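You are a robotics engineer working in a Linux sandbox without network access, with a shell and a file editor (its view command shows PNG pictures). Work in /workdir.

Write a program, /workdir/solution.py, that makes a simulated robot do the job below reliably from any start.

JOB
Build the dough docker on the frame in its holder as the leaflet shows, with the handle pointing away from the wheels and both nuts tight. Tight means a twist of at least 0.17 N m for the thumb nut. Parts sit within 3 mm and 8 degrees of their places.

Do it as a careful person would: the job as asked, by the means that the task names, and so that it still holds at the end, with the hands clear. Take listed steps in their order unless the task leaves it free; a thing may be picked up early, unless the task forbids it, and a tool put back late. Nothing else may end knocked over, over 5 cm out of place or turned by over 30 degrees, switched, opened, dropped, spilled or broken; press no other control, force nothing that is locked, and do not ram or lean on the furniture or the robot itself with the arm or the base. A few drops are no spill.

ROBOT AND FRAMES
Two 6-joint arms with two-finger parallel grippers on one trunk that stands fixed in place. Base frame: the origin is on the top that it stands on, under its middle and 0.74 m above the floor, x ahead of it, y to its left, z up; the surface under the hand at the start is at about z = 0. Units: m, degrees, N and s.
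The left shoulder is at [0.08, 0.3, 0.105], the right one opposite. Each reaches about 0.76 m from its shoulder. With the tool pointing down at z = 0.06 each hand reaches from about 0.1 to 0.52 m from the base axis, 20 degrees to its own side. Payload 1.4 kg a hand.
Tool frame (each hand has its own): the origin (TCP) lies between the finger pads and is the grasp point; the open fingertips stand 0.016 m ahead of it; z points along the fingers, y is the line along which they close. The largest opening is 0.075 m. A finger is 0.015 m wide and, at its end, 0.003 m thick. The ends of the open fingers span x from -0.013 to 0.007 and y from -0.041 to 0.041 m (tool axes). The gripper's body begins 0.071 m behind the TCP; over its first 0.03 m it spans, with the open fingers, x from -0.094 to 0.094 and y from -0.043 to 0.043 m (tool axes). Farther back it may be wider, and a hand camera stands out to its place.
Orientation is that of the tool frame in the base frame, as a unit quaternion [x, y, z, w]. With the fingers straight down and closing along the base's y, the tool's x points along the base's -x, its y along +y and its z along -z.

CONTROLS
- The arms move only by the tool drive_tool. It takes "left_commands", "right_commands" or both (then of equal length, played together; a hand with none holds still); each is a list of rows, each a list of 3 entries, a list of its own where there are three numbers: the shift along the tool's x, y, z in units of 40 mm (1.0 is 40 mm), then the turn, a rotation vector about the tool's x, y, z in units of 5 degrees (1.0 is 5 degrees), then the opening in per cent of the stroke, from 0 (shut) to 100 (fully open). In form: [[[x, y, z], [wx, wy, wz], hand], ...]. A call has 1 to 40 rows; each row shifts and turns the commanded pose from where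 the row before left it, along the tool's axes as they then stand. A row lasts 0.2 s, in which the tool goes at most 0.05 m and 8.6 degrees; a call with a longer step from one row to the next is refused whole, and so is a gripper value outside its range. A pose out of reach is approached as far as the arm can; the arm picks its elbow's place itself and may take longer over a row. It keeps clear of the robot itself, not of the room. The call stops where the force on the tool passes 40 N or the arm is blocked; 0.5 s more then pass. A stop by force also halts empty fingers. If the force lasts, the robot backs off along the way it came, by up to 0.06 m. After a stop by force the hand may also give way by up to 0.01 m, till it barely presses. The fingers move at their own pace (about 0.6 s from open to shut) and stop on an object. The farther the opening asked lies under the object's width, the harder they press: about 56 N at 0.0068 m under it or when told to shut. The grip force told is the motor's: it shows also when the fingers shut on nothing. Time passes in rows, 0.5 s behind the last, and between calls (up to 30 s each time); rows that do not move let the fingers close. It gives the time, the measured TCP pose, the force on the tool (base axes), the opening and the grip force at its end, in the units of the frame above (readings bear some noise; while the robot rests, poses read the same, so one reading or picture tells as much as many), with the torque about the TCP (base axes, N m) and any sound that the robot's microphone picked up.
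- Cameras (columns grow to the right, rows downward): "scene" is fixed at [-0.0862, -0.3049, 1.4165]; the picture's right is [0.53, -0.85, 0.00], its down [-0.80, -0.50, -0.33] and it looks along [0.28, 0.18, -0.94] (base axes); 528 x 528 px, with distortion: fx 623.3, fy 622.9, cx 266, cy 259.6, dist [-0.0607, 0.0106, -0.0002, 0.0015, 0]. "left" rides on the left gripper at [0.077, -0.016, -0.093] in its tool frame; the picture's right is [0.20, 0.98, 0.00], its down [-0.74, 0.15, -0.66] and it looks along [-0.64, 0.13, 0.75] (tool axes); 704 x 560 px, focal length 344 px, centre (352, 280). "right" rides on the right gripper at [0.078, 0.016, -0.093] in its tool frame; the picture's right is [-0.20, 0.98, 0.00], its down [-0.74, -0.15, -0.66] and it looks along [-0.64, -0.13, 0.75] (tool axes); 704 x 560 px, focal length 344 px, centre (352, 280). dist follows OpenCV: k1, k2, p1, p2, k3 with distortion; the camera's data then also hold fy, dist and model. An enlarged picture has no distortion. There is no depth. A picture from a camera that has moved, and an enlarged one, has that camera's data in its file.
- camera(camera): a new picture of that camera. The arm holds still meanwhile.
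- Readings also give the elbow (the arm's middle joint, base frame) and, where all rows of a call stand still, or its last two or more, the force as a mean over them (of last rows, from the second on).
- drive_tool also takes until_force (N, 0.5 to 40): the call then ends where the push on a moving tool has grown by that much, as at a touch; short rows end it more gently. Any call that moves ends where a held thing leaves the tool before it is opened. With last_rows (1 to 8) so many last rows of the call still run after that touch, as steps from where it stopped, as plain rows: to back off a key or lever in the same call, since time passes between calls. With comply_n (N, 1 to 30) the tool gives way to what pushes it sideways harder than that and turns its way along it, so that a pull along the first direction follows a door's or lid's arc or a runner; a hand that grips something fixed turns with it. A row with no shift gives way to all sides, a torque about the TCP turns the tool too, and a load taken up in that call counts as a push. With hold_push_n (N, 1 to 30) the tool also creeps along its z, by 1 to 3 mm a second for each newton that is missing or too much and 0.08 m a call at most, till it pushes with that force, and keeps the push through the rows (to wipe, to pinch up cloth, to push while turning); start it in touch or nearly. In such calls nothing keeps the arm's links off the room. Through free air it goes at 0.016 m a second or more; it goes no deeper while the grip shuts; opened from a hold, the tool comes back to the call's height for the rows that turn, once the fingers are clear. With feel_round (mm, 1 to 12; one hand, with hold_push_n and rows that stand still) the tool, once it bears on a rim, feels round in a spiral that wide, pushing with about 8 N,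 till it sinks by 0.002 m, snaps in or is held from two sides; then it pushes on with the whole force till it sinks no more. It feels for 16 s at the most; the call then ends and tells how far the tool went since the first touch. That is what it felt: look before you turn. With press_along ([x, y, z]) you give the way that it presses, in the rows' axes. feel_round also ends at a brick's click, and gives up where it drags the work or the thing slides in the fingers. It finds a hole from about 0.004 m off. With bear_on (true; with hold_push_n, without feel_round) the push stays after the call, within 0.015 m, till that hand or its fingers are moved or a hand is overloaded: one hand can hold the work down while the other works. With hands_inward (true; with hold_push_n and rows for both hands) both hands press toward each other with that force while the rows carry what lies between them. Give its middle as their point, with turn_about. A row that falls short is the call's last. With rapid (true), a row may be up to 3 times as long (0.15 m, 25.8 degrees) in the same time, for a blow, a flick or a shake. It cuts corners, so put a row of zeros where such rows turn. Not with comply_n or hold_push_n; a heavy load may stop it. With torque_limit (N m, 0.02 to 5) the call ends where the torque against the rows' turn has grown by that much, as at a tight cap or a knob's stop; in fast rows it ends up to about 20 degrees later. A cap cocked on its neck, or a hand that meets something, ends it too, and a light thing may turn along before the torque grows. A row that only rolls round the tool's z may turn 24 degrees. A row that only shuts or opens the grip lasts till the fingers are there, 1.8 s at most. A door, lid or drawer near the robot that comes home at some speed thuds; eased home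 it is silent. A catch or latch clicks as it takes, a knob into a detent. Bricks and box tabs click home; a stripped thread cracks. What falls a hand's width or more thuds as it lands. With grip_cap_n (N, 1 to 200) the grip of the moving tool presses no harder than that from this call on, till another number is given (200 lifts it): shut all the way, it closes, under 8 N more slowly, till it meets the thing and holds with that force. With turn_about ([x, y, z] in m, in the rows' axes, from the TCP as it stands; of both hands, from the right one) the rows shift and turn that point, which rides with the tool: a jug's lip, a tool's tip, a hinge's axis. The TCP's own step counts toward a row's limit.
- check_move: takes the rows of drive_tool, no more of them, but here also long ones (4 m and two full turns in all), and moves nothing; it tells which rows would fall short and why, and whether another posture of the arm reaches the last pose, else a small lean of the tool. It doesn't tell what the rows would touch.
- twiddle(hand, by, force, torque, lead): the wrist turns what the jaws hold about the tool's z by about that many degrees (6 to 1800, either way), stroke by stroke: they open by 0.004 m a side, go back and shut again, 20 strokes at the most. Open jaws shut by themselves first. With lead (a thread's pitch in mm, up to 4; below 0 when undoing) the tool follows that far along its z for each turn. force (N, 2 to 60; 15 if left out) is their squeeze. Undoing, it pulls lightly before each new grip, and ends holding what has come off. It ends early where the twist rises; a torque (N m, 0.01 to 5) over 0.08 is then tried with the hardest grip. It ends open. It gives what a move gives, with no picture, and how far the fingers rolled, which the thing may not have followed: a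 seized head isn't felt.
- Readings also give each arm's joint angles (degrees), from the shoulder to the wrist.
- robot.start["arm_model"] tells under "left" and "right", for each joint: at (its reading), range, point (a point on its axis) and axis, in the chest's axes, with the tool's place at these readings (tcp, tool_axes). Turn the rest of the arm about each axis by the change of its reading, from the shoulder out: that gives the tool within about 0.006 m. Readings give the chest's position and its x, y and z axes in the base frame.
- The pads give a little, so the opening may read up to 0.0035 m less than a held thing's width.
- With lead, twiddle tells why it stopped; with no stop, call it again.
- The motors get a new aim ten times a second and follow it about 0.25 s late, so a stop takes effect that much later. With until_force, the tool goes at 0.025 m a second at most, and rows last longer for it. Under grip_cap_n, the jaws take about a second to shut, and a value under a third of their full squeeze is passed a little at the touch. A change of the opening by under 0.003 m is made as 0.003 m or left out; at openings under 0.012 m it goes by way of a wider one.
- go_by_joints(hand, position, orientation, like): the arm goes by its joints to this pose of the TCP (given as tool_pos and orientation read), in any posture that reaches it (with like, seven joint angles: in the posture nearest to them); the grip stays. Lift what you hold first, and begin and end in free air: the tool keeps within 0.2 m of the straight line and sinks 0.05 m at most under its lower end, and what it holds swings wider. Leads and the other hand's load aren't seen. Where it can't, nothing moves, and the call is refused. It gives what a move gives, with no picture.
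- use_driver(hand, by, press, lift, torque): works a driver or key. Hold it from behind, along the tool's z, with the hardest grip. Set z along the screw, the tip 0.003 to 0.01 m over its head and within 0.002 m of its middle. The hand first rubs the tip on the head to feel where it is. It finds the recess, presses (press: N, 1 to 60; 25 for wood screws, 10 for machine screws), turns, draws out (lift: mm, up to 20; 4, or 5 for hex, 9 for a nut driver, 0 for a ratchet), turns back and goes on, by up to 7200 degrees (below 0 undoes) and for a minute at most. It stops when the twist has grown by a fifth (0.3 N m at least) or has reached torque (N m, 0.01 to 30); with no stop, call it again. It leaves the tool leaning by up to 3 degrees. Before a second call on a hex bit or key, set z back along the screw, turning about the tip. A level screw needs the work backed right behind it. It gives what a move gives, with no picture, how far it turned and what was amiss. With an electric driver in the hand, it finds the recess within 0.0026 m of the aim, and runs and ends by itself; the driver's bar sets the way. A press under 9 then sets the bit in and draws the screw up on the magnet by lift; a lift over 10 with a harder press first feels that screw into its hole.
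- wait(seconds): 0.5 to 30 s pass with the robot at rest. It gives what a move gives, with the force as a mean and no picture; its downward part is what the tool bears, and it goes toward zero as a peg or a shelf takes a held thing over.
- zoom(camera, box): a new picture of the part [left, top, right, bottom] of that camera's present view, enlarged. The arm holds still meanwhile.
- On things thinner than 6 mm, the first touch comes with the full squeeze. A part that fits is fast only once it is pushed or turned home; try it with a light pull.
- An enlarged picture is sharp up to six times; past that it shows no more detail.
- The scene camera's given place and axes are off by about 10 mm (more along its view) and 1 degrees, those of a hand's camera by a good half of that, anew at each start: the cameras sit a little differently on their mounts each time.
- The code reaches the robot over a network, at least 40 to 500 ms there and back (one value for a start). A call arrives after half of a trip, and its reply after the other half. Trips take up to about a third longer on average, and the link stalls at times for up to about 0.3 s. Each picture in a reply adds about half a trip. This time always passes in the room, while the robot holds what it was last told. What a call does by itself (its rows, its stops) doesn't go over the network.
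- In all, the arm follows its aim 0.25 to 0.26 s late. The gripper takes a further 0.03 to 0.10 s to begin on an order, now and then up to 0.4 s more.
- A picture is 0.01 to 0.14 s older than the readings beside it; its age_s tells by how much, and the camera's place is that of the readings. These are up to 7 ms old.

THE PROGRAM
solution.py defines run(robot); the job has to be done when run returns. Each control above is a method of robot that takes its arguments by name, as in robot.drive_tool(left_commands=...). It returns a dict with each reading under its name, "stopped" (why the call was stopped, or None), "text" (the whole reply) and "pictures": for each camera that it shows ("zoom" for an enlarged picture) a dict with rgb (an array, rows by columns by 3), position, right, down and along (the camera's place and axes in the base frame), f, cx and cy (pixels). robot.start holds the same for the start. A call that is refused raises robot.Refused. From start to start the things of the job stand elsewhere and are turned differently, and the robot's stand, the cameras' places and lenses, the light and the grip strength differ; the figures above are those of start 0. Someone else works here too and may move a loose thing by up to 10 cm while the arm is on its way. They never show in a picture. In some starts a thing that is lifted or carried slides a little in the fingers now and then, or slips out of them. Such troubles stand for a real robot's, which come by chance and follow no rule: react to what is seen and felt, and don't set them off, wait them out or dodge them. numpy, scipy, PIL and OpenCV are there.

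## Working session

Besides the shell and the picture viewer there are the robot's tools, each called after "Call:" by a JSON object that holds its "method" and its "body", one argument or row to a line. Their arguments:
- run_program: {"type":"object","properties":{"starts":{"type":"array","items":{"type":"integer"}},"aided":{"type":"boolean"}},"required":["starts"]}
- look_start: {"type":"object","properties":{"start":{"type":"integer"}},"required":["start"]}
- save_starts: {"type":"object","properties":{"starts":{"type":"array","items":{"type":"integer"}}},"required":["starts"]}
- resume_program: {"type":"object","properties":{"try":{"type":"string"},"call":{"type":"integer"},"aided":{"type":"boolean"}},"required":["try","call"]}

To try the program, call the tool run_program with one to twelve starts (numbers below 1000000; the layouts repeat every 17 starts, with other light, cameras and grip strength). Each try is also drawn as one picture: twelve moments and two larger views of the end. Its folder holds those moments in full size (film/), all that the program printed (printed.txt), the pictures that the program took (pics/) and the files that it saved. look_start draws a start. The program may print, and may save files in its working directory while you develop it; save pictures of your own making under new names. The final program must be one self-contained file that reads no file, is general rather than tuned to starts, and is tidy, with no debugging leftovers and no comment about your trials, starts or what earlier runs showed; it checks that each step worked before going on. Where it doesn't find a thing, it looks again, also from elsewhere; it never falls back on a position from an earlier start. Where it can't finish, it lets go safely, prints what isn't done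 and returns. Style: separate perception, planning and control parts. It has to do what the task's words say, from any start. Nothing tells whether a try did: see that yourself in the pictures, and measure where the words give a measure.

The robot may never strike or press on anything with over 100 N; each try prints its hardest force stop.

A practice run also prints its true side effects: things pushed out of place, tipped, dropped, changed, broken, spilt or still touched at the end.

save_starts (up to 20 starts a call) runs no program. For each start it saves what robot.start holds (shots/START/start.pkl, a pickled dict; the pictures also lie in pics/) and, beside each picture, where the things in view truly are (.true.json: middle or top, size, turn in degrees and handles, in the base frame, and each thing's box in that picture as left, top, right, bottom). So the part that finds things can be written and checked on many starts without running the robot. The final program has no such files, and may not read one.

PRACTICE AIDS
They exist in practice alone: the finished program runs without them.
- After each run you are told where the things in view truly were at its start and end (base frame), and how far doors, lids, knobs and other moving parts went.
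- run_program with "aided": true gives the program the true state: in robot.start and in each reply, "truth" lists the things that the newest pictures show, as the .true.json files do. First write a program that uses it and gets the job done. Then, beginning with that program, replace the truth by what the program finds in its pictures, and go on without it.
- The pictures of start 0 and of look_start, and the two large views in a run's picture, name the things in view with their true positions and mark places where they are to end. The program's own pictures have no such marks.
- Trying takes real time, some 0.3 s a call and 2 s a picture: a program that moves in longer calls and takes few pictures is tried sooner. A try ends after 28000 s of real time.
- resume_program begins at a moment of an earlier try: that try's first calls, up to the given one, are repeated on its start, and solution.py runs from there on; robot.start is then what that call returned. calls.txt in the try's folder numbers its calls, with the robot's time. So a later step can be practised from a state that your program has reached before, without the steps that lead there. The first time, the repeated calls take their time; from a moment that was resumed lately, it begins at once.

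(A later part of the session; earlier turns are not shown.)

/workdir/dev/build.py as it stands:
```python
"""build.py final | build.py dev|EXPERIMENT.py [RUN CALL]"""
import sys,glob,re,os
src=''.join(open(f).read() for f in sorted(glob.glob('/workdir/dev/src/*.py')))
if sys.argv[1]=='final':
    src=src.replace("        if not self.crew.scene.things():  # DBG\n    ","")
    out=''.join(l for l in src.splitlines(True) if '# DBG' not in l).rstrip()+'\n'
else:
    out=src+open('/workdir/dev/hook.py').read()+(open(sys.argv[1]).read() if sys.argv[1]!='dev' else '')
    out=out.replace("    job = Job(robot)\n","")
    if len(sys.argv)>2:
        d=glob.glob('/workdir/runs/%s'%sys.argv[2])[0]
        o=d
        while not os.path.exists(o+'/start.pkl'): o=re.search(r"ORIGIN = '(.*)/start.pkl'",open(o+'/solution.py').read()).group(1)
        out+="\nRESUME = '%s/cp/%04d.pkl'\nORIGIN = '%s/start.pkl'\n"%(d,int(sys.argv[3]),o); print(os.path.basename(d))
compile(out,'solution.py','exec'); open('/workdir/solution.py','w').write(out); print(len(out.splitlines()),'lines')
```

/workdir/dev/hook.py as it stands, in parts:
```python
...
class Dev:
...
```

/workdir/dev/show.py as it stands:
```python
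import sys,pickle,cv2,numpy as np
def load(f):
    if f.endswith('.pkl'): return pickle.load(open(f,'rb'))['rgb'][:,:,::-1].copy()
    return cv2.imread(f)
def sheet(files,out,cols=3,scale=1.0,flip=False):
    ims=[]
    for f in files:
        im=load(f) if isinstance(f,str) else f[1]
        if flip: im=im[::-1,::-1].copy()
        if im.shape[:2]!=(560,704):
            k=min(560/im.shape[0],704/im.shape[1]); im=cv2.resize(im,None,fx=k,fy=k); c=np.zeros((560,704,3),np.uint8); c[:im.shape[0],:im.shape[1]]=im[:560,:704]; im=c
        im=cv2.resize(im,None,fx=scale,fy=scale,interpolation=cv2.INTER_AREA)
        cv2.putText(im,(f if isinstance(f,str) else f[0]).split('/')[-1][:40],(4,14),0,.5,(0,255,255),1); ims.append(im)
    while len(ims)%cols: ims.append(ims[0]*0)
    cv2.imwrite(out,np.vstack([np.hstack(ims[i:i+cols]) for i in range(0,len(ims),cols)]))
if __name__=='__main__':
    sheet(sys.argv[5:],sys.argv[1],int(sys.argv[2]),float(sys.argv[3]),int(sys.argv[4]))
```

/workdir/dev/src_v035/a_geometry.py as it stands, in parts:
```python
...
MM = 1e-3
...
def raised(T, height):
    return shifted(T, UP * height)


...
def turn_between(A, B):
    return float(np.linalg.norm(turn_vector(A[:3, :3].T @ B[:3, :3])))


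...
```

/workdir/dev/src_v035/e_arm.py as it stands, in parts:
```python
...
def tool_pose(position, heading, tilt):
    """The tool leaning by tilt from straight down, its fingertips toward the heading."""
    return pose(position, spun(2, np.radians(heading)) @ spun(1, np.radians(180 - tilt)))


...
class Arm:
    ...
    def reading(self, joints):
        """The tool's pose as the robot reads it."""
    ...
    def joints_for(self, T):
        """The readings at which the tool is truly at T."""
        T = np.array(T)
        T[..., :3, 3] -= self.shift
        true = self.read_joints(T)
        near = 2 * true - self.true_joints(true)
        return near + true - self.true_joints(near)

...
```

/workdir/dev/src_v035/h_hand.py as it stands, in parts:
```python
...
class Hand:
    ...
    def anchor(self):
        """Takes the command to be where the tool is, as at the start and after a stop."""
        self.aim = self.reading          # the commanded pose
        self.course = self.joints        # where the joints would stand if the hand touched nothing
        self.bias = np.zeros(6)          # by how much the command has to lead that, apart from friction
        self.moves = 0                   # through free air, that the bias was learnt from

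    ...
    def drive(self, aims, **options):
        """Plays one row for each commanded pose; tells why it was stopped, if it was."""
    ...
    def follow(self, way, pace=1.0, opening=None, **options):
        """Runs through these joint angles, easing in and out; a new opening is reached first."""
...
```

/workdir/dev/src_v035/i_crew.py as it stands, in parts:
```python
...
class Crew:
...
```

```bash
cd /workdir/runs/037_start209; ls dbg | awk -F_ '$1>=266 && $1<=306' | grep jpg | tr '\n' ' '; ls film; cd /workdir/dev; D=/workdir/runs/037_start209; python3 show.py /tmp/s.png 4 0.6 0 $D/dbg/0269_sight.jpg $D/dbg/0277_sight.jpg $D/dbg/0280_sight.jpg $D/dbg/0298_sight.jpg $(ls $D/film/*.png | tail -4); awk '$1>=262 && $1<=307' $D/calls.txt | tr '\n' ';'
```

```text
0266_glance.jpg 0266_lean.jpg 0269_sight.jpg 0271_sight.jpg 0277_sight.jpg 0280_sight.jpg 0285_sight.jpg 0290_sight.jpg 0298_sight.jpg 0304_sight.jpg 00_0s.png
01_35s.png
02_64s.png
03_103s.png
04_179s.png
05_254s.png
06_315s.png
07_441s.png
08_605s.png
09_792s.png
10_880s.png
11_991s.png
262 434.3 s drive_tool;263 434.6 s camera;264 436.2 s check_move;265 441.2 s drive_tool;266 441.6 s camera;267 444.9 s check_move;268 447.5 s drive_tool;269 447.9 s zoom;270 449.2 s drive_tool;271 449.6 s zoom;272 451.3 s drive_tool;273 452.4 s drive_tool;274 454.0 s check_move;275 455.7 s check_move;276 460.9 s drive_tool;277 461.2 s zoom;278 463.9 s drive_tool;279 465.5 s drive_tool;280 465.8 s zoom;281 467.6 s drive_tool;282 468.6 s drive_tool;283 470.3 s check_move;284 472.3 s drive_tool;285 472.6 s zoom;286 474.9 s drive_tool;287 475.9 s drive_tool;288 477.5 s check_move;289 482.6 s drive_tool;290 482.9 s zoom;291 485.6 s drive_tool;292 486.6 s drive_tool;293 488.2 s check_move;294 488.5 s check_move;295 488.8 s check_move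;296 490.5 s check_move;297 495.5 s drive_tool;298 495.9 s zoom;299 498.6 s drive_tool;300 500.2 s drive_tool;301 501.3 s drive_tool;302 502.9 s check_move;303 507.3 s drive_tool;304 507.6 s zoom;305 510.2 s drive_tool;306 511.2 s drive_tool;307 511.8 s check_move;
```

View /tmp/s.png

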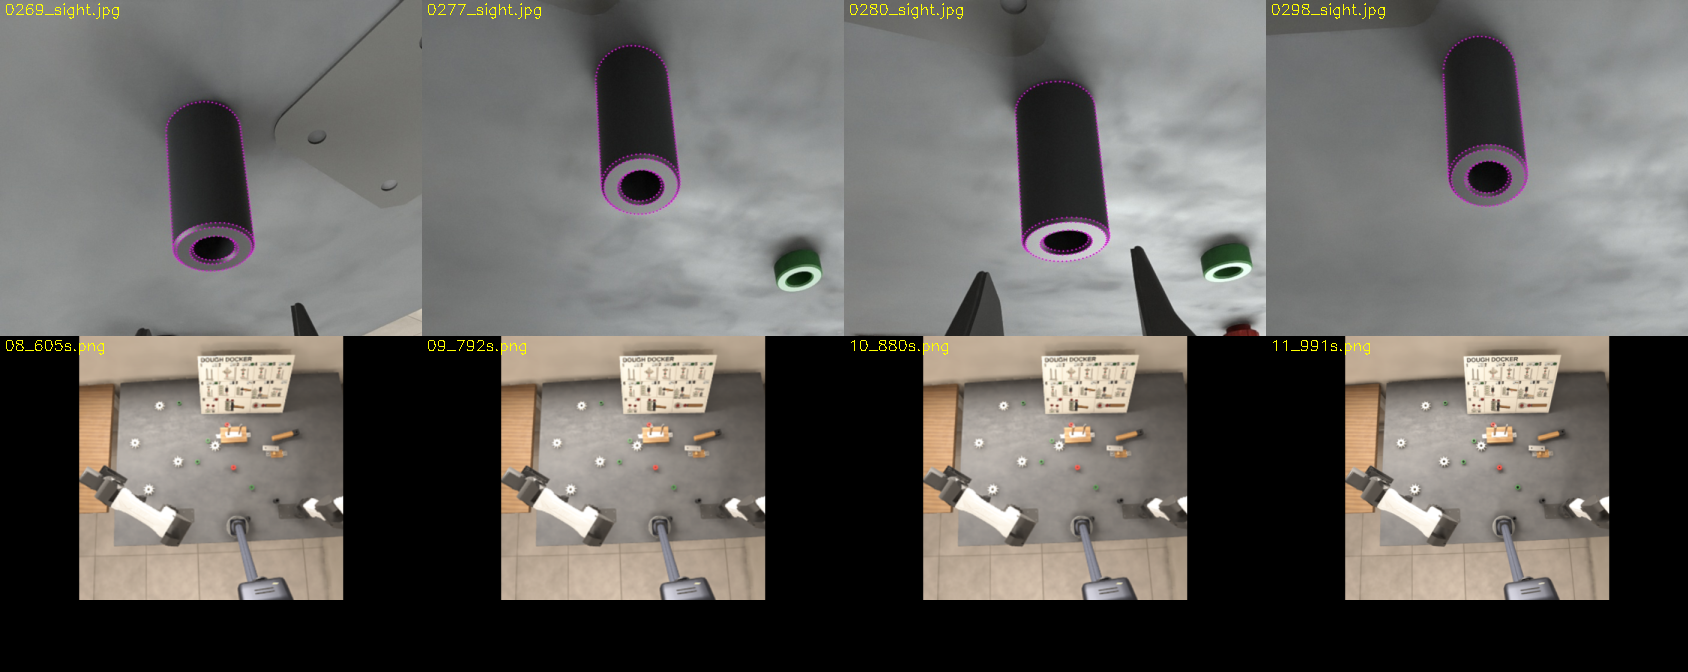

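```bash
cd /workdir/dev; export OMP_NUM_THREADS=1; cat > x_clip.py <<'E'

def run(robot):
    crew = Crew(robot); hand = crew.hands[1]; arm = hand.arm
    def tell(tag):
        print(tag, 'aim-reading', ((hand.aim - hand.reading)[:3, 3] / MM).round(1), 'turn %.1f' % turn_between(hand.aim, hand.reading), [l[:230] for l in hand.reply['text'].splitlines() if 'reach' in l or 'stop' in l], 't', hand.reply['clock'])
    def there_and_back(tag, start, goal, pace=.4):
        hand.anchor() if 0 else None
        hand.follow([start]); tell(tag + ' at start')
        js = np.linspace(start, goal, 9)
        hand.drive(list(arm.reading(js[1:]))); tell(tag + ' there')
        hand.drive(list(arm.reading(js[::-1][1:]))); tell(tag + ' back')
        hand.course = start
    a = arm.joints_for(tool_pose((.3, -.3, .2), 0, 10)); print(a)
    there_and_back('free', a, a + (0, 0, 0, -10, 0, 0))
    b = a.copy(); b[3] = 75; c = b.copy(); c[3] = 96
    there_and_back('joint4', b, c)
    b = a.copy(); b[5] = 105; c = b.copy(); c[5] = 128
    there_and_back('joint6', b, c)
    T = tool_pose((.111, -.187, .03), 140, 30); T2 = tool_pose((.06, -.22, .03), 140, 30)
    hand.follow([arm.joints_for(tool_pose((.2, -.15, .15), 70, 20)), arm.joints_for(raised(T, .07))]); tell('near')
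    there_and_back('body', arm.joints_for(raised(T, .07)), arm.joints_for(raised(T2, .04)))
Dev.log = open('/dev/null', 'w')
E
python3 build.py x_clip.py
```

```text
2819 lines
```

Call:
{"method": "run_program", "body": {
  "starts": [208],
  "aided": true
}}

```text
start 208: the program ran to its end; ended at 33 s after 13 calls; force stops 0; side effects: none; picture: runs/038_start208/film.png
truly, at the start (base frame, m): docker wheel middle [0.415, 0.285, 0.007], turned 94.0 degrees; spacer ring middle [0.31, 0.013, 0.005], turned -45.0 degrees; docker wheel middle [0.337, 0.115, 0.007], turned 60.0 degrees; spacer ring middle [0.359, -0.044, 0.005], turned 52.0 degrees; docker wheel middle [0.434, 0.374, 0.007], turned -154.0 degrees; docker wheel middle [0.509, 0.154, 0.007], turned -4.0 degrees; spacer ring middle [0.34, 0.352, 0.005], turned 138.0 degrees; docker wheel middle [0.616, 0.253, 0.007], turned 8.0 degrees; long sleeve middle [0.403, -0.183, 0.021], turned 74.0 degrees; long sleeve middle [0.414, -0.389, 0.021], turned 77.0 degrees; docker handle middle [0.415, -0.283, 0.013], turned 74.0 degrees; top link middle [0.345, -0.22, 0.016], turned -90.0 degrees; thumb nut middle [0.349, -0.102, 0.009], turned -136.0 degrees; thumb nut middle [0.478, -0.27, 0.009], turned 3.0 degrees; docker frame middle [0.45, -0.01, 0.081], turned -90.0 degrees; leaflet middle [0.663, -0.14, 0.133], turned -96.0 degrees
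truly, at the end (base frame, m): docker wheel middle [0.415, 0.285, 0.007], turned 94.0 degrees; spacer ring middle [0.31, 0.013, 0.005], turned -45.0 degrees; docker wheel middle [0.337, 0.115, 0.007], turned 60.0 degrees; spacer ring middle [0.359, -0.044, 0.005], turned 52.0 degrees; docker wheel middle [0.434, 0.374, 0.007], turned -154.0 degrees; spacer ring middle [0.266, 0.452, 0.005], turned 137.0 degrees; docker wheel middle [0.509, 0.154, 0.007], turned -4.0 degrees; spacer ring middle [0.34, 0.352, 0.005], turned 138.0 degrees; docker wheel middle [0.616, 0.253, 0.007], turned 8.0 degrees; long sleeve middle [0.403, -0.183, 0.021], turned 74.0 degrees; docker handle middle [0.415, -0.283, 0.013], turned 74.0 degrees; top link middle [0.345, -0.22, 0.016], turned -90.0 degrees; thumb nut middle [0.349, -0.102, 0.009], turned -136.0 degrees; docker frame middle [0.45, -0.01, 0.081], turned -90.0 degrees; leaflet middle [0.663, -0.14, 0.133], turned -96.0 degrees
[ 0.  -3.9 90.4 83.6 -0.   0. ]
free at start aim-reading [-2.4  0.4 -1. ] turn 0.2 [] t 1.7
free there aim-reading [1.8 0.  0.1] turn 0.5 [] t 4.0
free back aim-reading [-1.2  0.1 -0. ] turn 0.2 [] t 6.3
joint4 at start aim-reading [0.4 1.4 0. ] turn 0.3 [] t 7.6
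joint4 there aim-reading [-36.3   1.    5.7] turn 8.4 ['right hand out of reach, approached as far as the arm can: row 6 (row 6: joint 4 at its end (1 is at the shoulder); short by 0.012 m and 3.0 degrees)'] t 9.6
joint4 back aim-reading [-31.1   0.   -4.9] turn 7.3 [] t 11.9
joint6 at start aim-reading [-34.    0.3  -9.5] turn 8.4 [] t 16.0
joint6 there aim-reading [-27.    0.9  -9.8] turn 12.5 [] t 18.5
joint6 back aim-reading [-26.5   3.9  -7.6] turn 12.1 [] t 20.8
near aim-reading [-53.  41.  18.] turn 11.7 ["right hand out of reach, approached as far as the arm can: row 33 (row 33: the arm would meet the robot's body; short by 0.004 m and 3.0 degrees)"] t 28.2
body at start aim-reading [-51.5  41.8  18.6] turn 11.3 [] t 29.2
body there aim-reading [-102.3    8.3  -10.8] turn 11.3 ["right hand out of reach, approached as far as the arm can: row 1 (row 1: the arm would meet the robot's body; short by 0.008 m and 0.0 degrees)"] t 30.1
body back aim-reading [-97.3   8.4 -13.6] turn 11.5 [] t 32.5
```

```bash
cd /workdir/runs; grep -H "  > .*out of reach" 0[23]*_start*/log.txt | sed 's/log.txt//; s/out of reach, approached as far as the arm can//; s/(1 is at the shoulder)//' | cut -c1-190 | grep -v start209 | tail -30; echo; cat 03*_start*/log.txt | grep "  > " | sed 's/^ *[0-9]* *[0-9]* *> //; s/[0-9.-]\+/N/g' | cut -c1-110 | sort | uniq -c | sort -rn | head -20; grep -n "joints allow" /workdir/dev/*.py /workdir/dev/src/*.py | cut -c1-120 | head -3
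```

```text
023_start2/: 300   346   > right hand : row 1 (row 1: the arm would meet the other arm; short by 0.005 m and 0.0 degrees)
031_start158/: 428   525   > right hand : row 4 (row 4: the arm would meet the robot's body; short by 0.006 m and 0.0 degrees)
034_start169/: 780  1220   > right hand : row 1 (row 1: the arm can't take that pose from this posture; short by 0.0 m and 3.0 degrees)

    182 head pan, tilt: [N, N]
     44 stopped in row N (right hand): the torque grew by the amount asked; the commanded pose is now the measured one
     36 heard: thud
     13 stopped in row N (left hand): the torque grew by the amount asked; the commanded pose is now the measured one
      7 right hand out of reach, approached as far as the arm can: row N (row N: the arm would meet the robot's body; 
      2 heard: thud, thud
      1 stopped in row N (left hand): the held thing left the tool; the commanded pose is now the measured one
      1 right hand out of reach, approached as far as the arm can: row N (row N: the arm can't take that pose from thi
      1 right hand out of reach, approached as far as the arm can: row N (row N: joint N at its end (N is at the shoul
/workdir/dev/hook.py:18:                if not l.startswith(('clock', 'left_', 'right_', 'chest', 'left joints allow', '
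```

```bash
cd /workdir/runs; f(){ awk -v a=$2 -v b=$3 '$1>=a && $1<=b' 037_start$1/log.txt | grep -v "settle\|checkpoint\|leaning" | cut -c1-165; }; f 207 176 196; f 200 325 337 ; f 204 105 137; cd /workdir/dev; python3 show.py /tmp/s.png 6 0.42 0 $(ls /workdir/runs/037_start207/film/*.png | tail -9) $(ls /workdir/runs/037_start200/film/*.png | tail -9)
```

```text
 176   288   > heard: thud
 176   288   > stopped in row 14 (left hand): the held thing left the tool; the commanded pose is now the measured one
 176   288 SETBACK stopped in row 14 (left hand): the held thing left the tool; the commanded pose is now the measured one
 179   292 glance left [0.3 0.1 0.2] -110/15 1
 179   292 found wheel 0.49 [390.1  52.9] 0 est-true [ 5.1 -2.1 -4. ] yaw 0.5 true tilt 14 est 0.0
 179   292 PLAN spacer ring on the round post, 14 mm up left [260.7 -73.3] -60/40 0.8 True 3 [ 0.  0. 40.]
 182   299 sight spacer ring 0.66 [-1.2 -4.8  3.4] est-true [ 0.5 -0.   3.4] yaw -0.0 true tilt 0 est 0.0
 184   300 sight spacer ring 0.69 [-0.1 -0.1  0.2] est-true [ 0.4 -0.1  3.6] yaw -0.0 true tilt 0 est 0.0
 186   303 sight spacer ring 0.63 [ 1.2  0.2 -0.5] est-true [1.6 0.1 3.1] yaw -0.0 true tilt 0 est 0.0
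 188   307 gripped 21.8 21.5
 190   308 held 0.62 196 [-0.2  0.1  1.1] [-0.3 -0.1  0. ] est-true [1.7 0.5 4.2] yaw -0.0 true tilt 0 est 0.3
 190   308 seat -40/40 0.68
 193   313   > heard: thud
 193   313 DROP spacer ring [366.8 -22.4 172.8] frame [-36.8 -85.6 172.8]
 196   317 glance left [0.3 0.1 0.2] -110/15 1
 196   317 found spacer ring 0.71 [345.4  -3.7] 0 est-true [4.4 0.3 0. ] yaw -0.0 true tilt 180 est 0.0
 196   317 PLAN spacer ring on the round post, 14 mm up left [345.4  -3.7] -50/40 0.8 True 3 [ 0.  0. 40.]
 325   478 glance left [0.5 0.2 0.2] -20/25 1
 325   478 RESULT FAIL handle no handle is to be seen [ 525 -101  132] y-45 t7
 325   478 PLAN wheel on the round post, 0 mm up left [419.8 120.3] -26/40 1.2 True 3 [ 0.  0. 40.]
 328   483 sight wheel 0.57 [-0.6 -1.8 -0.7] est-true [ 0.2 -1.5 -0.7] yaw -0.1 true tilt 0 est 0.0
 330   486 sight wheel 0.65 [ 0.2 -0.9 -1. ] est-true [ 0.4 -2.4 -1.7] yaw -0.1 true tilt 0 est 0.0
 332   488 gripped 34.7 20.7
 334   490 held 0.53 349 [0.9 0.4 1. ] [ 0.4  0.  -0.2] est-true [ 0.9 -2.2 -1.4] yaw -0.2 true tilt 0 est 0.5
 334   490 seat -35/40 1.49
 337   494 DROP wheel [401.   15.2 214.7] frame [-87.1  -6.5 214.7]
 105   123 DROP top link [ 350.2 -240.    51. ] frame [ 229.5 -101.7   51. ]
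 108   127 glance right [ 0.3 -0.3  0.2] 35/0 1
 108   127 found top link 0.79 [ 379.6 -232.7] 0 est-true [ 0.6 -1.7  0. ] yaw 1.7 true tilt 180 est 0.0
 108   127 SETBACK no hand can take the top link where it is thought to lie
 111   133 glance right [ 0.3 -0.3  0.2] 35/0 1
 111   133 found top link 0.8 [ 373.9 -238.8] 0 est-true [-5.1 -7.8 12. ] yaw 1.4 true tilt 180 est 0.0
 111   133 PLAN top link on both studs, 112 mm up left [ 373.9 -238.8] -89/50 6.4 True 3 [ 0.  0. 40.]
 116   147 sight top link 0.79 [ 5.4  2.9 -9.7] est-true [ 0.3 -5.   2.3] yaw 0.2 true tilt 180 est 0.0
 116   147 SETBACK no hand can take the top link where it is thought to lie
 121   160 glance right [ 0.3 -0.3  0.2] 70/0 1
 121   160 found top link 0.75 [ 380.  -232.9] 0 est-true [ 1.  -1.9  0. ] yaw 0.6 true tilt 180 est 0.0
 121   160 SETBACK no hand can take the top link where it is thought to lie
 124   167 glance right [ 0.3 -0.3  0.2] 35/0 1
 124   167 found top link 0.79 [ 374.1 -239.3] 0 est-true [-4.9 -8.3 12. ] yaw 0.9 true tilt 180 est 0.0
 124   167 PLAN top link on both studs, 112 mm up left [ 374.1 -239.3] -89/50 6.4 True 3 [ 0.  0. 40.]
 129   180 sight top link 0.77 [ 4.9  3.3 -9.5] est-true [ 0.  -5.   2.5] yaw 0.1 true tilt 180 est 0.0
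 129   180 SETBACK no hand can take the top link where it is thought to lie
 134   194 glance right [ 0.3 -0.3  0.2] 70/0 1
 134   194 found top link 0.76 [ 380.1 -233. ] 0 est-true [ 1.1 -2.   0. ] yaw 0.4 true tilt 180 est 0.0
 134   194 SETBACK no hand can take the top link where it is thought to lie
 137   200 glance right [ 0.3 -0.3  0.2] 35/0 1
 137   200 found top link 0.81 [ 379.7 -234.6] 0 est-true [ 0.7 -3.6  0. ] yaw 1.4 true tilt 180 est 0.0
 137   200 SETBACK no hand can take the top link where it is thought to lie
 137   200 RESULT FAIL top link attempts [ 379 -231    4] y-90 t180
 137   200 PLAN thumb nut on the round post, 120 mm up right [ 501.6 -299.5] 0/45 5.5 True 3 [ 0.  0. 40.]
```

View /tmp/s.png

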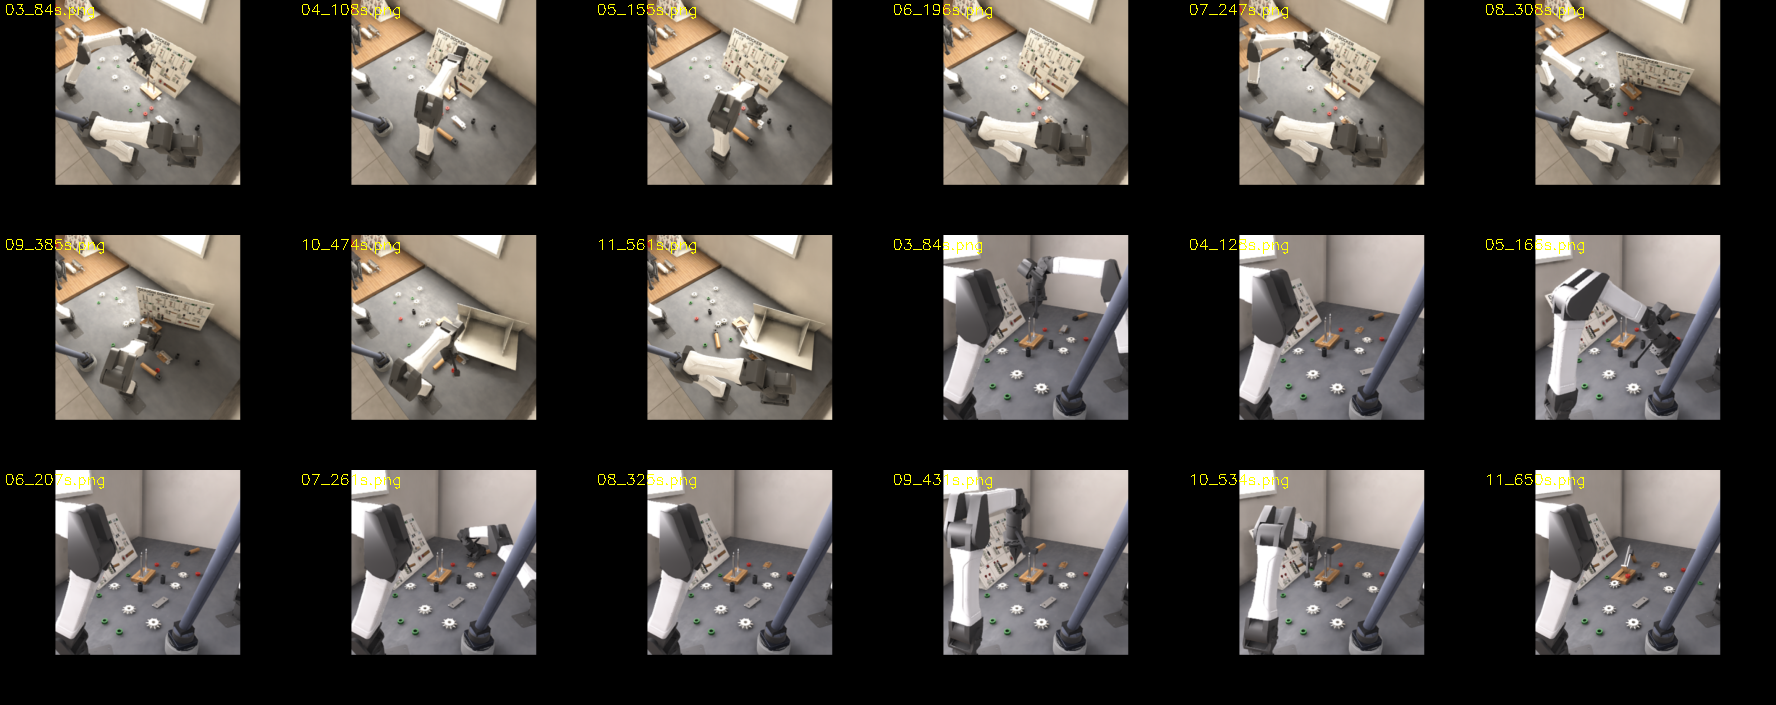

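```bash
cd /workdir/dev; ls; wc -l src/*; cat src/h_hand.py
```

```text
build.py
cache
campose.pkl
cpl.py
data7.py
dbg
dims.py
dv.py
e1.py
e2.py
e3.py
e4.py
e5.py
e6.py
e7.py
e8.py
ed.py
ends.py
exp1.py
exp2.py
exp3.py
hook.py
kin0.py
lib0.py
lint.py
mnt.py
show.py
solution_v035.py
src
src_v035
surv.py
t1.py
t10.py
t11.py
t12.py
t13.py
t14.py
t15.py
t16.py
t17.py
t18.py
t19.py
t2.py
t20.py
t21.py
t22.py
t23.py
t24.py
t25.py
t26.py
t27.py
t28.py
t29.py
t3.py
t30.py
t31.py
t32.py
t33.py
t34.py
t35.py
t36.py
t37.py
t38.py
t39.py
t4.py
t40.py
t41.py
t42.py
t43.py
t44.py
t45.py
t46.py
t47.py
t48.py
t49.py
t5.py
t50.py
t51.py
t52.py
t53.py
t54.py
t55.py
t56.py
t57.py
t58.py
t59.py
t6.py
t60.py
t61.py
t7.py
t8.py
t9.py
x1.py
x2.py
x20.py
x21.py
x22.py
x3.py
x4.py
x5.py
x6.py
x7.py
x_clip.py
x_drop.py
x_one.py
x_probe.py
x_probe2.py
   125 src/a_geometry.py
   124 src/b_shape.py
   210 src/c_things.py
   188 src/d_fit.py
   226 src/e_arm.py
    90 src/f1_scene.py
   121 src/f2_sight.py
   196 src/f3_find.py
   455 src/g_plan.py
   186 src/h_hand.py
    55 src/i_crew.py
   133 src/j_survey.py
   176 src/k_pick.py
   375 src/l_mount.py
    54 src/m_job.py
  2714 total
# =============================================================================
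# Control: one hand
# =============================================================================
ROW_SHIFT, ROW_TURN = 0.04, 7.5       # the longest row used
ROWS_PER_CALL = 40


class Setback(Exception):
    """A step did not go as planned; the job looks again and retries."""


class Unfinished(Exception):
    """A step cannot be done, and retrying would not help."""


class Hand:
    """Drives one arm with its gripper, and takes pictures with its camera."""

    def __init__(self, robot, side):
        self.robot, self.side, self.arm = robot, side, Arm(side, robot.start)
        self.reply = robot.start
        self.anchor()
        self.asked = MAX_OPENING
        self.held = self.hold = None     # the part in the fingers, and its pose in the tool's axes
        self.shunned = []                # poses that it failed to take

    def anchor(self):
        """Takes the command to be where the tool is, as at the start and after a stop."""
        self.aim = self.reading          # the commanded pose
        self.course = self.joints        # where the joints would stand if the hand touched nothing
        self.bias = np.zeros(6)          # by how much the command has to lead that, apart from friction
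        self.moves = 0                   # through free air, that the bias was learnt from

    @property
    def reading(self):
        return read_pose(self.reply, self.side)

    @property
    def joints(self):
        return self.arm.read_joints(self.reading)

    @property
    def tool(self):
        return self.arm.tool(self.joints)

    @property
    def opening(self):
        return self.reply[f"{self.side}_width"] / MM

    @property
    def strain(self):
        """How far the command lies beyond the tool, in the base frame."""
        return (self.arm.tool(self.course) - self.tool)[:3, 3]

    @property
    def holding(self):
        return self.held is not None and -4.5 < self.opening - self.held.width < 3

    def rows(self, aims):
        steps = [inverse(a) @ b for a, b in zip([self.aim, *aims], aims)]
        return {f"{self.side}_commands": [[(step[:3, 3] / 0.04).tolist(), (turn_vector(step[:3, :3]) / 5).tolist(),
                                           100 * self.asked / MAX_OPENING] for step in steps]}

    def refusals(self, way, beyond=()):
        """Asks the robot whether it would refuse the way to its end, and whether any of the joint angles beyond it."""
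        corners = np.array([self.joints, *way])
        lengths = np.append(0, np.cumsum(np.abs(np.diff(corners, axis=0)).max(1) + 1e-6))
        marks = np.linspace(0, lengths[-1], min(ROWS_PER_CALL - len(beyond), int(lengths[-1] / 5) + 2))
        joints = np.column_stack([np.interp(marks, lengths, column) for column in corners.T])
        try:
            text = self.robot.check_move(**self.rows(self.arm.reading(np.vstack([joints, *beyond]))))["text"]
        except self.robot.Refused:
            return True, False
        short = re.search(r"fall short: row ([\d, ]+)", text)
        rows = np.array(re.findall(r"\d+", short.group(1)) if short else [], int)
        note("   refusal", text[:60], "...", text[text.find("("):][:70]) if short else 0  # DBG
        return bool(np.any(rows < len(joints))), bool(np.any(rows >= len(joints)))

    def drive(self, aims, **options):
        """Plays one row for each commanded pose; tells why it was stopped, if it was."""
        for first in range(0, len(aims), ROWS_PER_CALL):
            batch = aims[first:first + ROWS_PER_CALL]
            try:
                self.reply = self.robot.drive_tool(**self.rows(batch), **options)
            except self.robot.Refused as refusal:
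                raise Setback(f"the {self.side} arm refused a move: {refusal}") from None
            self.aim = batch[-1]
            if self.reply["stopped"]:
                self.anchor()
                return self.reply["stopped"]
        return None

    def follow(self, way, pace=1.0, opening=None, **options):
        """Runs through these joint angles, easing in and out; a new opening is reached first."""
        corners = [self.course, *way]
        if self.arm.slack(np.array(corners[1:])).min() < -1:
            raise Setback(f"the {self.side} arm cannot reach that far")
        joints = np.vstack([np.linspace(a, b, int(np.abs(b - a).max() / 2) + 2) for a, b in zip(corners, corners[1:])])
        poses = self.arm.reading(joints)
        rows = np.cumsum([0] + [max(distance(a, b) / ROW_SHIFT, turn_between(a, b) / ROW_TURN) / pace + 1e-9
                                for a, b in zip(poses, poses[1:])])
        speeds = np.ones(1)
        while speeds.sum() < rows[-1]:
            ramp = np.arange(len(speeds) + 1)
            speeds = np.minimum(1, 0.4 * (1 + np.minimum(ramp, ramp[::-1])))
        marks = np.append(0, np.cumsum(speeds)) / speeds.sum() * rows[-1]
        joints = np.column_stack([np.interp(marks, rows, column) for column in joints.T])
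        aims, sense = [], np.zeros(6)
        if opening is not None:
            aims, self.asked = [self.aim], opening
        for before, after in zip(joints, joints[1:]):
            sense = np.clip(sense + (after - before) / 0.12, -1, 1)
            aims.append(self.arm.reading(after + self.bias + sense * self.arm.friction(after)))
        self.course = joints[-1]
        return self.drive(aims, **options)

    def travel(self, way, pace=1.0, **options):
        """Follows a way through free air."""
        self.course = self.joints
        stopped = self.follow(way, pace, **options)
        if stopped:
            raise Setback(stopped)
        if "out of reach" not in self.reply["text"]:
            self.moves += 1
            self.bias += (self.course - self.joints) * max(0.15, 1 / (self.moves + 0.3))
        elif np.linalg.norm(self.strain) > 6 * MM:
            raise Setback(f"the {self.side} arm fell short")

    def line(self, goal):
        """Joint angles along the straight line of the tool from its course to the goal."""
        start = self.arm.tool(self.course)
        count = int(max(distance(start, goal) / 0.008, turn_between(start, goal) / 4)) + 1
        return self.arm.joints_for(np.array([blend(start, goal, (k + 1) / count) for k in range(count)]))

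    def glide(self, goal, pace=0.5, **options):
        self.course = self.joints
        self.travel(self.line(goal), pace, **options)

    def press(self, goal, pace=0.25, **options):
        """Moves the command along a straight line, whether or not the tool can follow."""
        return self.follow(self.line(goal), pace, **options)

    def stir(self, goal, radius):
        """Presses toward the goal while it circles twice round it, which frees a part that has caught on an edge."""
        circle = [shifted(goal, radius * direction(angle)) for angle in np.arange(0.0, 720, 30)]
        return self.follow(self.arm.joints_for(np.array([*circle, goal])), 0.03)

    def settle(self, goal, tolerance, point=(0, 0, 0), tries=3):
        """Goes to the goal, anew till that point of the tool is within the tolerance (twice that in height)."""
        for _ in range(tries):
            self.glide(goal, 0.3)
            miss = carried(self.tool, point) - carried(goal, point)
            note("   settle", miss / MM)  # DBG
            if np.linalg.norm(miss * (1, 1, 0.5)) < tolerance:
                break

    def shift(self, shift, pace=0.6):
        """Goes straight by that shift, or by as much of it as is in reach."""
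        joints = self.arm.joints_for(np.array([shifted(self.tool, share * shift) for share in np.linspace(0, 1, 12)]))
        reached = int(np.cumprod(self.arm.slack(joints) > -0.5).sum())
        if np.linalg.norm(shift) > MM and reached > 1:
            self.travel(joints[1:reached], pace)

    def rise(self, height, pace=0.6):
        self.shift(max(height, 0) * UP, pace)

    def open_to(self, opening, force=200):
        self.asked = float(np.clip(opening, 0, MAX_OPENING))
        self.drive([self.aim], grip_cap_n=force)

    def look(self, point=None, zoom=2.0, wide=False):
        """A view from the camera: wide, enlarged round a point, or both."""
        lens, pictures = self.arm.lens, []
        if point is not None:
            half = lens.size / zoom / 2
            pixel = lens.project(carried(inverse(self.arm.camera(self.joints)), point))
            middle = np.clip(pixel, half, lens.size - half)
            corners = np.concatenate([middle - half, middle + half]).astype(int).tolist()
            pictures.append(self.robot.zoom(camera=self.side, box=corners)["pictures"]["zoom"])
        if point is None or wide:
            pictures.append(self.robot.camera(camera=self.side)["pictures"][self.side])
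        view = View([Picture.of(data) for data in pictures])
        joints = self.arm.read_joints(camera_pose(pictures[0]) @ inverse(self.arm.read_mount))
        return Shot(self.arm, joints, view.behind(finger_shape(round(self.opening)), inverse(self.arm.camera_in_tool)))
```

```bash
cd /workdir/dev; cat src/k_pick.py
```

```text
# =============================================================================
# Control: fetching a part
# =============================================================================
GRIP_FORCE = 25
MOST_PLANS = 80
LEEWAY = 3 * MM * np.array([(0, 0, 0), (1, 0, 0), (0, 1, 0), (-1, 0, 0), (0, -1, 0)])


class Picker:
    def __init__(self, crew, survey):
        self.crew, self.scene, self.survey = crew, crew.scene, survey
        self.picked = np.eye(4)      # the tool's pose at the last grip

    def holder(self):
        """The hand that holds a part, if one does; a part that has left the fingers is noted as lost."""
        for hand in self.crew.hands:
            if hand.held and not hand.holding:
                print(f"the {hand.side} hand has lost a {hand.held.name}")
                self.scene.lost_near, hand.held = hand.tool[:3, 3], None
        return next((hand for hand in self.crew.hands if hand.held), None)

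    def fetch(self, step):
        """Gets the step's part into a hand by a grip that can seat it: that hand, and the seated part's pose."""
        for _ in range(8):
            hand = self.holder()
            if hand and hand.held is step.kind:
                for margin in (3, 1):
                    seats, cost = mount_costs(self.crew.room(hand, True, margin), step, inverse(hand.hold)[None])
                    note("seat", ht(seats[0] @ inverse(hand.hold)), cost[0])  # DBG
                    if cost[0] < 60:
                        return hand, seats[0]
            if hand:
                self.set_down(hand)
            self.move(step)
        raise Setback("no grip is found that can seat it")

    def clear_way(self, steps):
        """Sets aside the parts that these steps would shut in."""
        for _ in range(4):
            if self.holder():
                return
            if self.scene.lost_near is not None:
                self.survey.search()
            found = shut_in(self.crew.rooms(), steps)
            if found is None:
                return
            self.move(found[1], aside=found[0])

    def move(self, step, aside=None):
        """Takes up a part for the step, or the one that is to go aside, and sets it down again if the plan says so."""
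        hand, transfer, out = self.approach(step, aside)
        if self.take(hand, transfer, out) and transfer.stop is not None:
            self.set_down(hand, transfer.stop)

    def parts(self, kind):
        return [thing for thing in self.scene.loose if thing.kind is kind]

    def approach(self, step, aside):
        """Plans the next move of a part and brings the open hand over it: the hand, the plan and the way out."""
        if self.scene.lost_near is not None or not self.parts(step.kind):
            self.survey.search()
        things = [aside] if aside else self.parts(step.kind)
        if not things:
            raise Unfinished(f"no {step.kind.name} is to be seen")
        for margin in (3, 1):
            for _ in range(MOST_PLANS):
                transfer = plan_transfer(self.crew.rooms(margin), things, step, bool(aside))
                if transfer is None:
                    break
                hand = self.crew.hand_of(transfer.arm)
                out = ways_out(self.crew.room(hand, True, margin), transfer.thing, transfer.pick[None])[0][0]
                note("PLAN", step, hand.side, transfer.thing.pose[:2, 3] / MM, ht(transfer.pick), round(transfer.cost, 1), transfer.stop is None, margin, out / MM)  # DBG
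                self.crew.park(self.crew.other(hand))
                hand.asked = step.kind.width + FINGER_PLAY
                nearby = [shifted(transfer.pick, shift) for shift in LEEWAY]
                way = self.crew.way(hand, shifted(transfer.pick, out), nearby)
                if way is not None:
                    hand.travel(way)
                    return hand, transfer, out
                hand.shunned.append(transfer.pick)
        for hand in self.crew.hands:
            hand.shunned.clear()
        self.forget(things[0])
        raise Setback(f"no hand can take the {step.kind.name} where it is thought to lie")

    def forget(self, thing):
        self.scene.loose.remove(thing)
        self.scene.lost_near = thing.middle

    def sight(self, hand, thing, reach):
        """Looks at a loose part from close by; tells how far it is from where it was believed to be."""
        shot = hand.look(thing.middle, 2.5 if thing.kind.length < 50 else 1.5, wide=thing.kind is HANDLE)
        seen, support = sight_part(shot, thing, reach)
        note("sight", thing.kind.name, round(support, 2), (seen - thing.pose)[:3, 3] / MM, versus(thing.kind, seen))  # DBG
        if support < LEAST_CLOSE_SUPPORT[thing.kind]:
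            self.forget(thing)
            self.scene.misses.append(thing.middle)
            raise Setback(f"the {thing.kind.name} is not where it was seen")
        off, thing.pose = distance(seen, thing.pose) + 0.2 * MM * turn_between(seen, thing.pose), seen
        return off

    def take(self, hand, transfer, out):
        """Goes down on the part, grips it and lifts it; tells if it did, for a closer look may call for a new plan."""
        thing, kind = transfer.thing, transfer.thing.kind
        grasp = inverse(thing.pose) @ transfer.pick
        try:
            for _ in range(3):
                off = self.sight(hand, thing, 25 * MM)
                room = self.crew.room(hand, margin=0.5)
                if np.isinf(room.cost(raised(thing.pose @ grasp, MM)[None], hand.asked, thing)[0]):
                    hand.shunned.append(transfer.pick)
                    return False
                if off < 4 * MM:
                    break
                hand.glide(shifted(thing.pose @ grasp, out))
            hand.settle(thing.pose @ grasp, 1.5 * MM, tries=2)
            self.sight(hand, thing, 6 * MM)
            if distance(hand.tool, thing.pose @ grasp) > 1.8 * MM:
                hand.settle(thing.pose @ grasp, 1.2 * MM)
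            self.grip(hand, thing, thing.pose @ grasp @ inverse(transfer.grip))
        except Setback:
            hand.shunned.append(transfer.pick)
            hand.open_to(kind.width + FINGER_PLAY)
            hand.shift(out * (hand.tool[2, 3] < transfer.pick[2, 3] + out[2] / 2))
            raise
        hand.shift(out)
        see_held(hand, hand.look(hand.tool[:3, 3], 3 if kind.length < 50 else 1.7))
        return True

    def grip(self, hand, thing, place):
        hand.open_to(0, GRIP_FORCE)
        hand.held, hand.hold, self.picked = thing.kind, inverse(hand.tool) @ place, hand.tool
        hand.hold[1, 3] -= carried(hand.hold, thing.kind.solids[0].pose[:3, 3] * (0, 0, 1))[1]
        note("gripped", hand.opening, hand.reply[hand.side + "_grip_force"])  # DBG
        if not hand.holding:
            hand.held = None
            self.forget(thing)
            raise Setback(f"the fingers did not close on the {thing.kind.name}")
        self.scene.loose.remove(thing)

    def set_down(self, hand, wish=None):
        """Sets the held part down: at the wished pose if it can, else upright, else as it lay."""
        kind, grip, room = hand.held, inverse(hand.hold), self.crew.room(hand, margin=1)
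        as_it_lay = (self.picked @ hand.hold)[:3, :3]
        places = [*resting_places(room, kind, grip)[:15], *resting_places(room, kind, grip, as_it_lay)[:15]]
        if wish is not None and np.isfinite(room.cost(raised(wish @ grip, 3 * MM)[None], kind.width)[0]):
            places.insert(0, wish)
        for place in places:
            way = self.crew.way(hand, raised(place @ grip, HOVER), [place @ grip])
            if way is not None:
                hand.travel(way)
                see_held(hand, hand.look(hand.tool[:3, 3], 3 if kind.length < 50 else 1.7))
                hand.glide(raised(place @ inverse(hand.hold), 6 * MM))
                hand.press(raised(place @ inverse(hand.hold), -MM), 0.15)
                hand.open_to(kind.width + RELEASE_PLAY)
                hand.held = None
                if lean_of(place) < 5:
                    self.scene.loose.append(Thing(kind, place))
                else:
                    self.scene.lost_near = place[:3, 3]
                    hand.press(hand.tool @ pose(-20 * MM * UP))
                hand.rise(HOVER)
                return
        raise Setback(f"there is no place to set the {kind.name} down")


def see_held(hand, shot):
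    """Finds how the part sits in the fingers now."""
    fit = find_held(hand.held, shot.view, inverse(hand.arm.camera_in_tool), hand.hold)
    hold = hand.arm.camera_in_tool @ fit.pose
    note("held", round(fit.support, 2), fit.count, drift(hand.hold, hold)[:3] / MM, np.degrees(drift(hand.hold, hold)[3:]), versus(hand.held, shot.camera @ fit.pose))  # DBG
    if fit.support > 0.25:
        hand.hold = hold
    return fit
```

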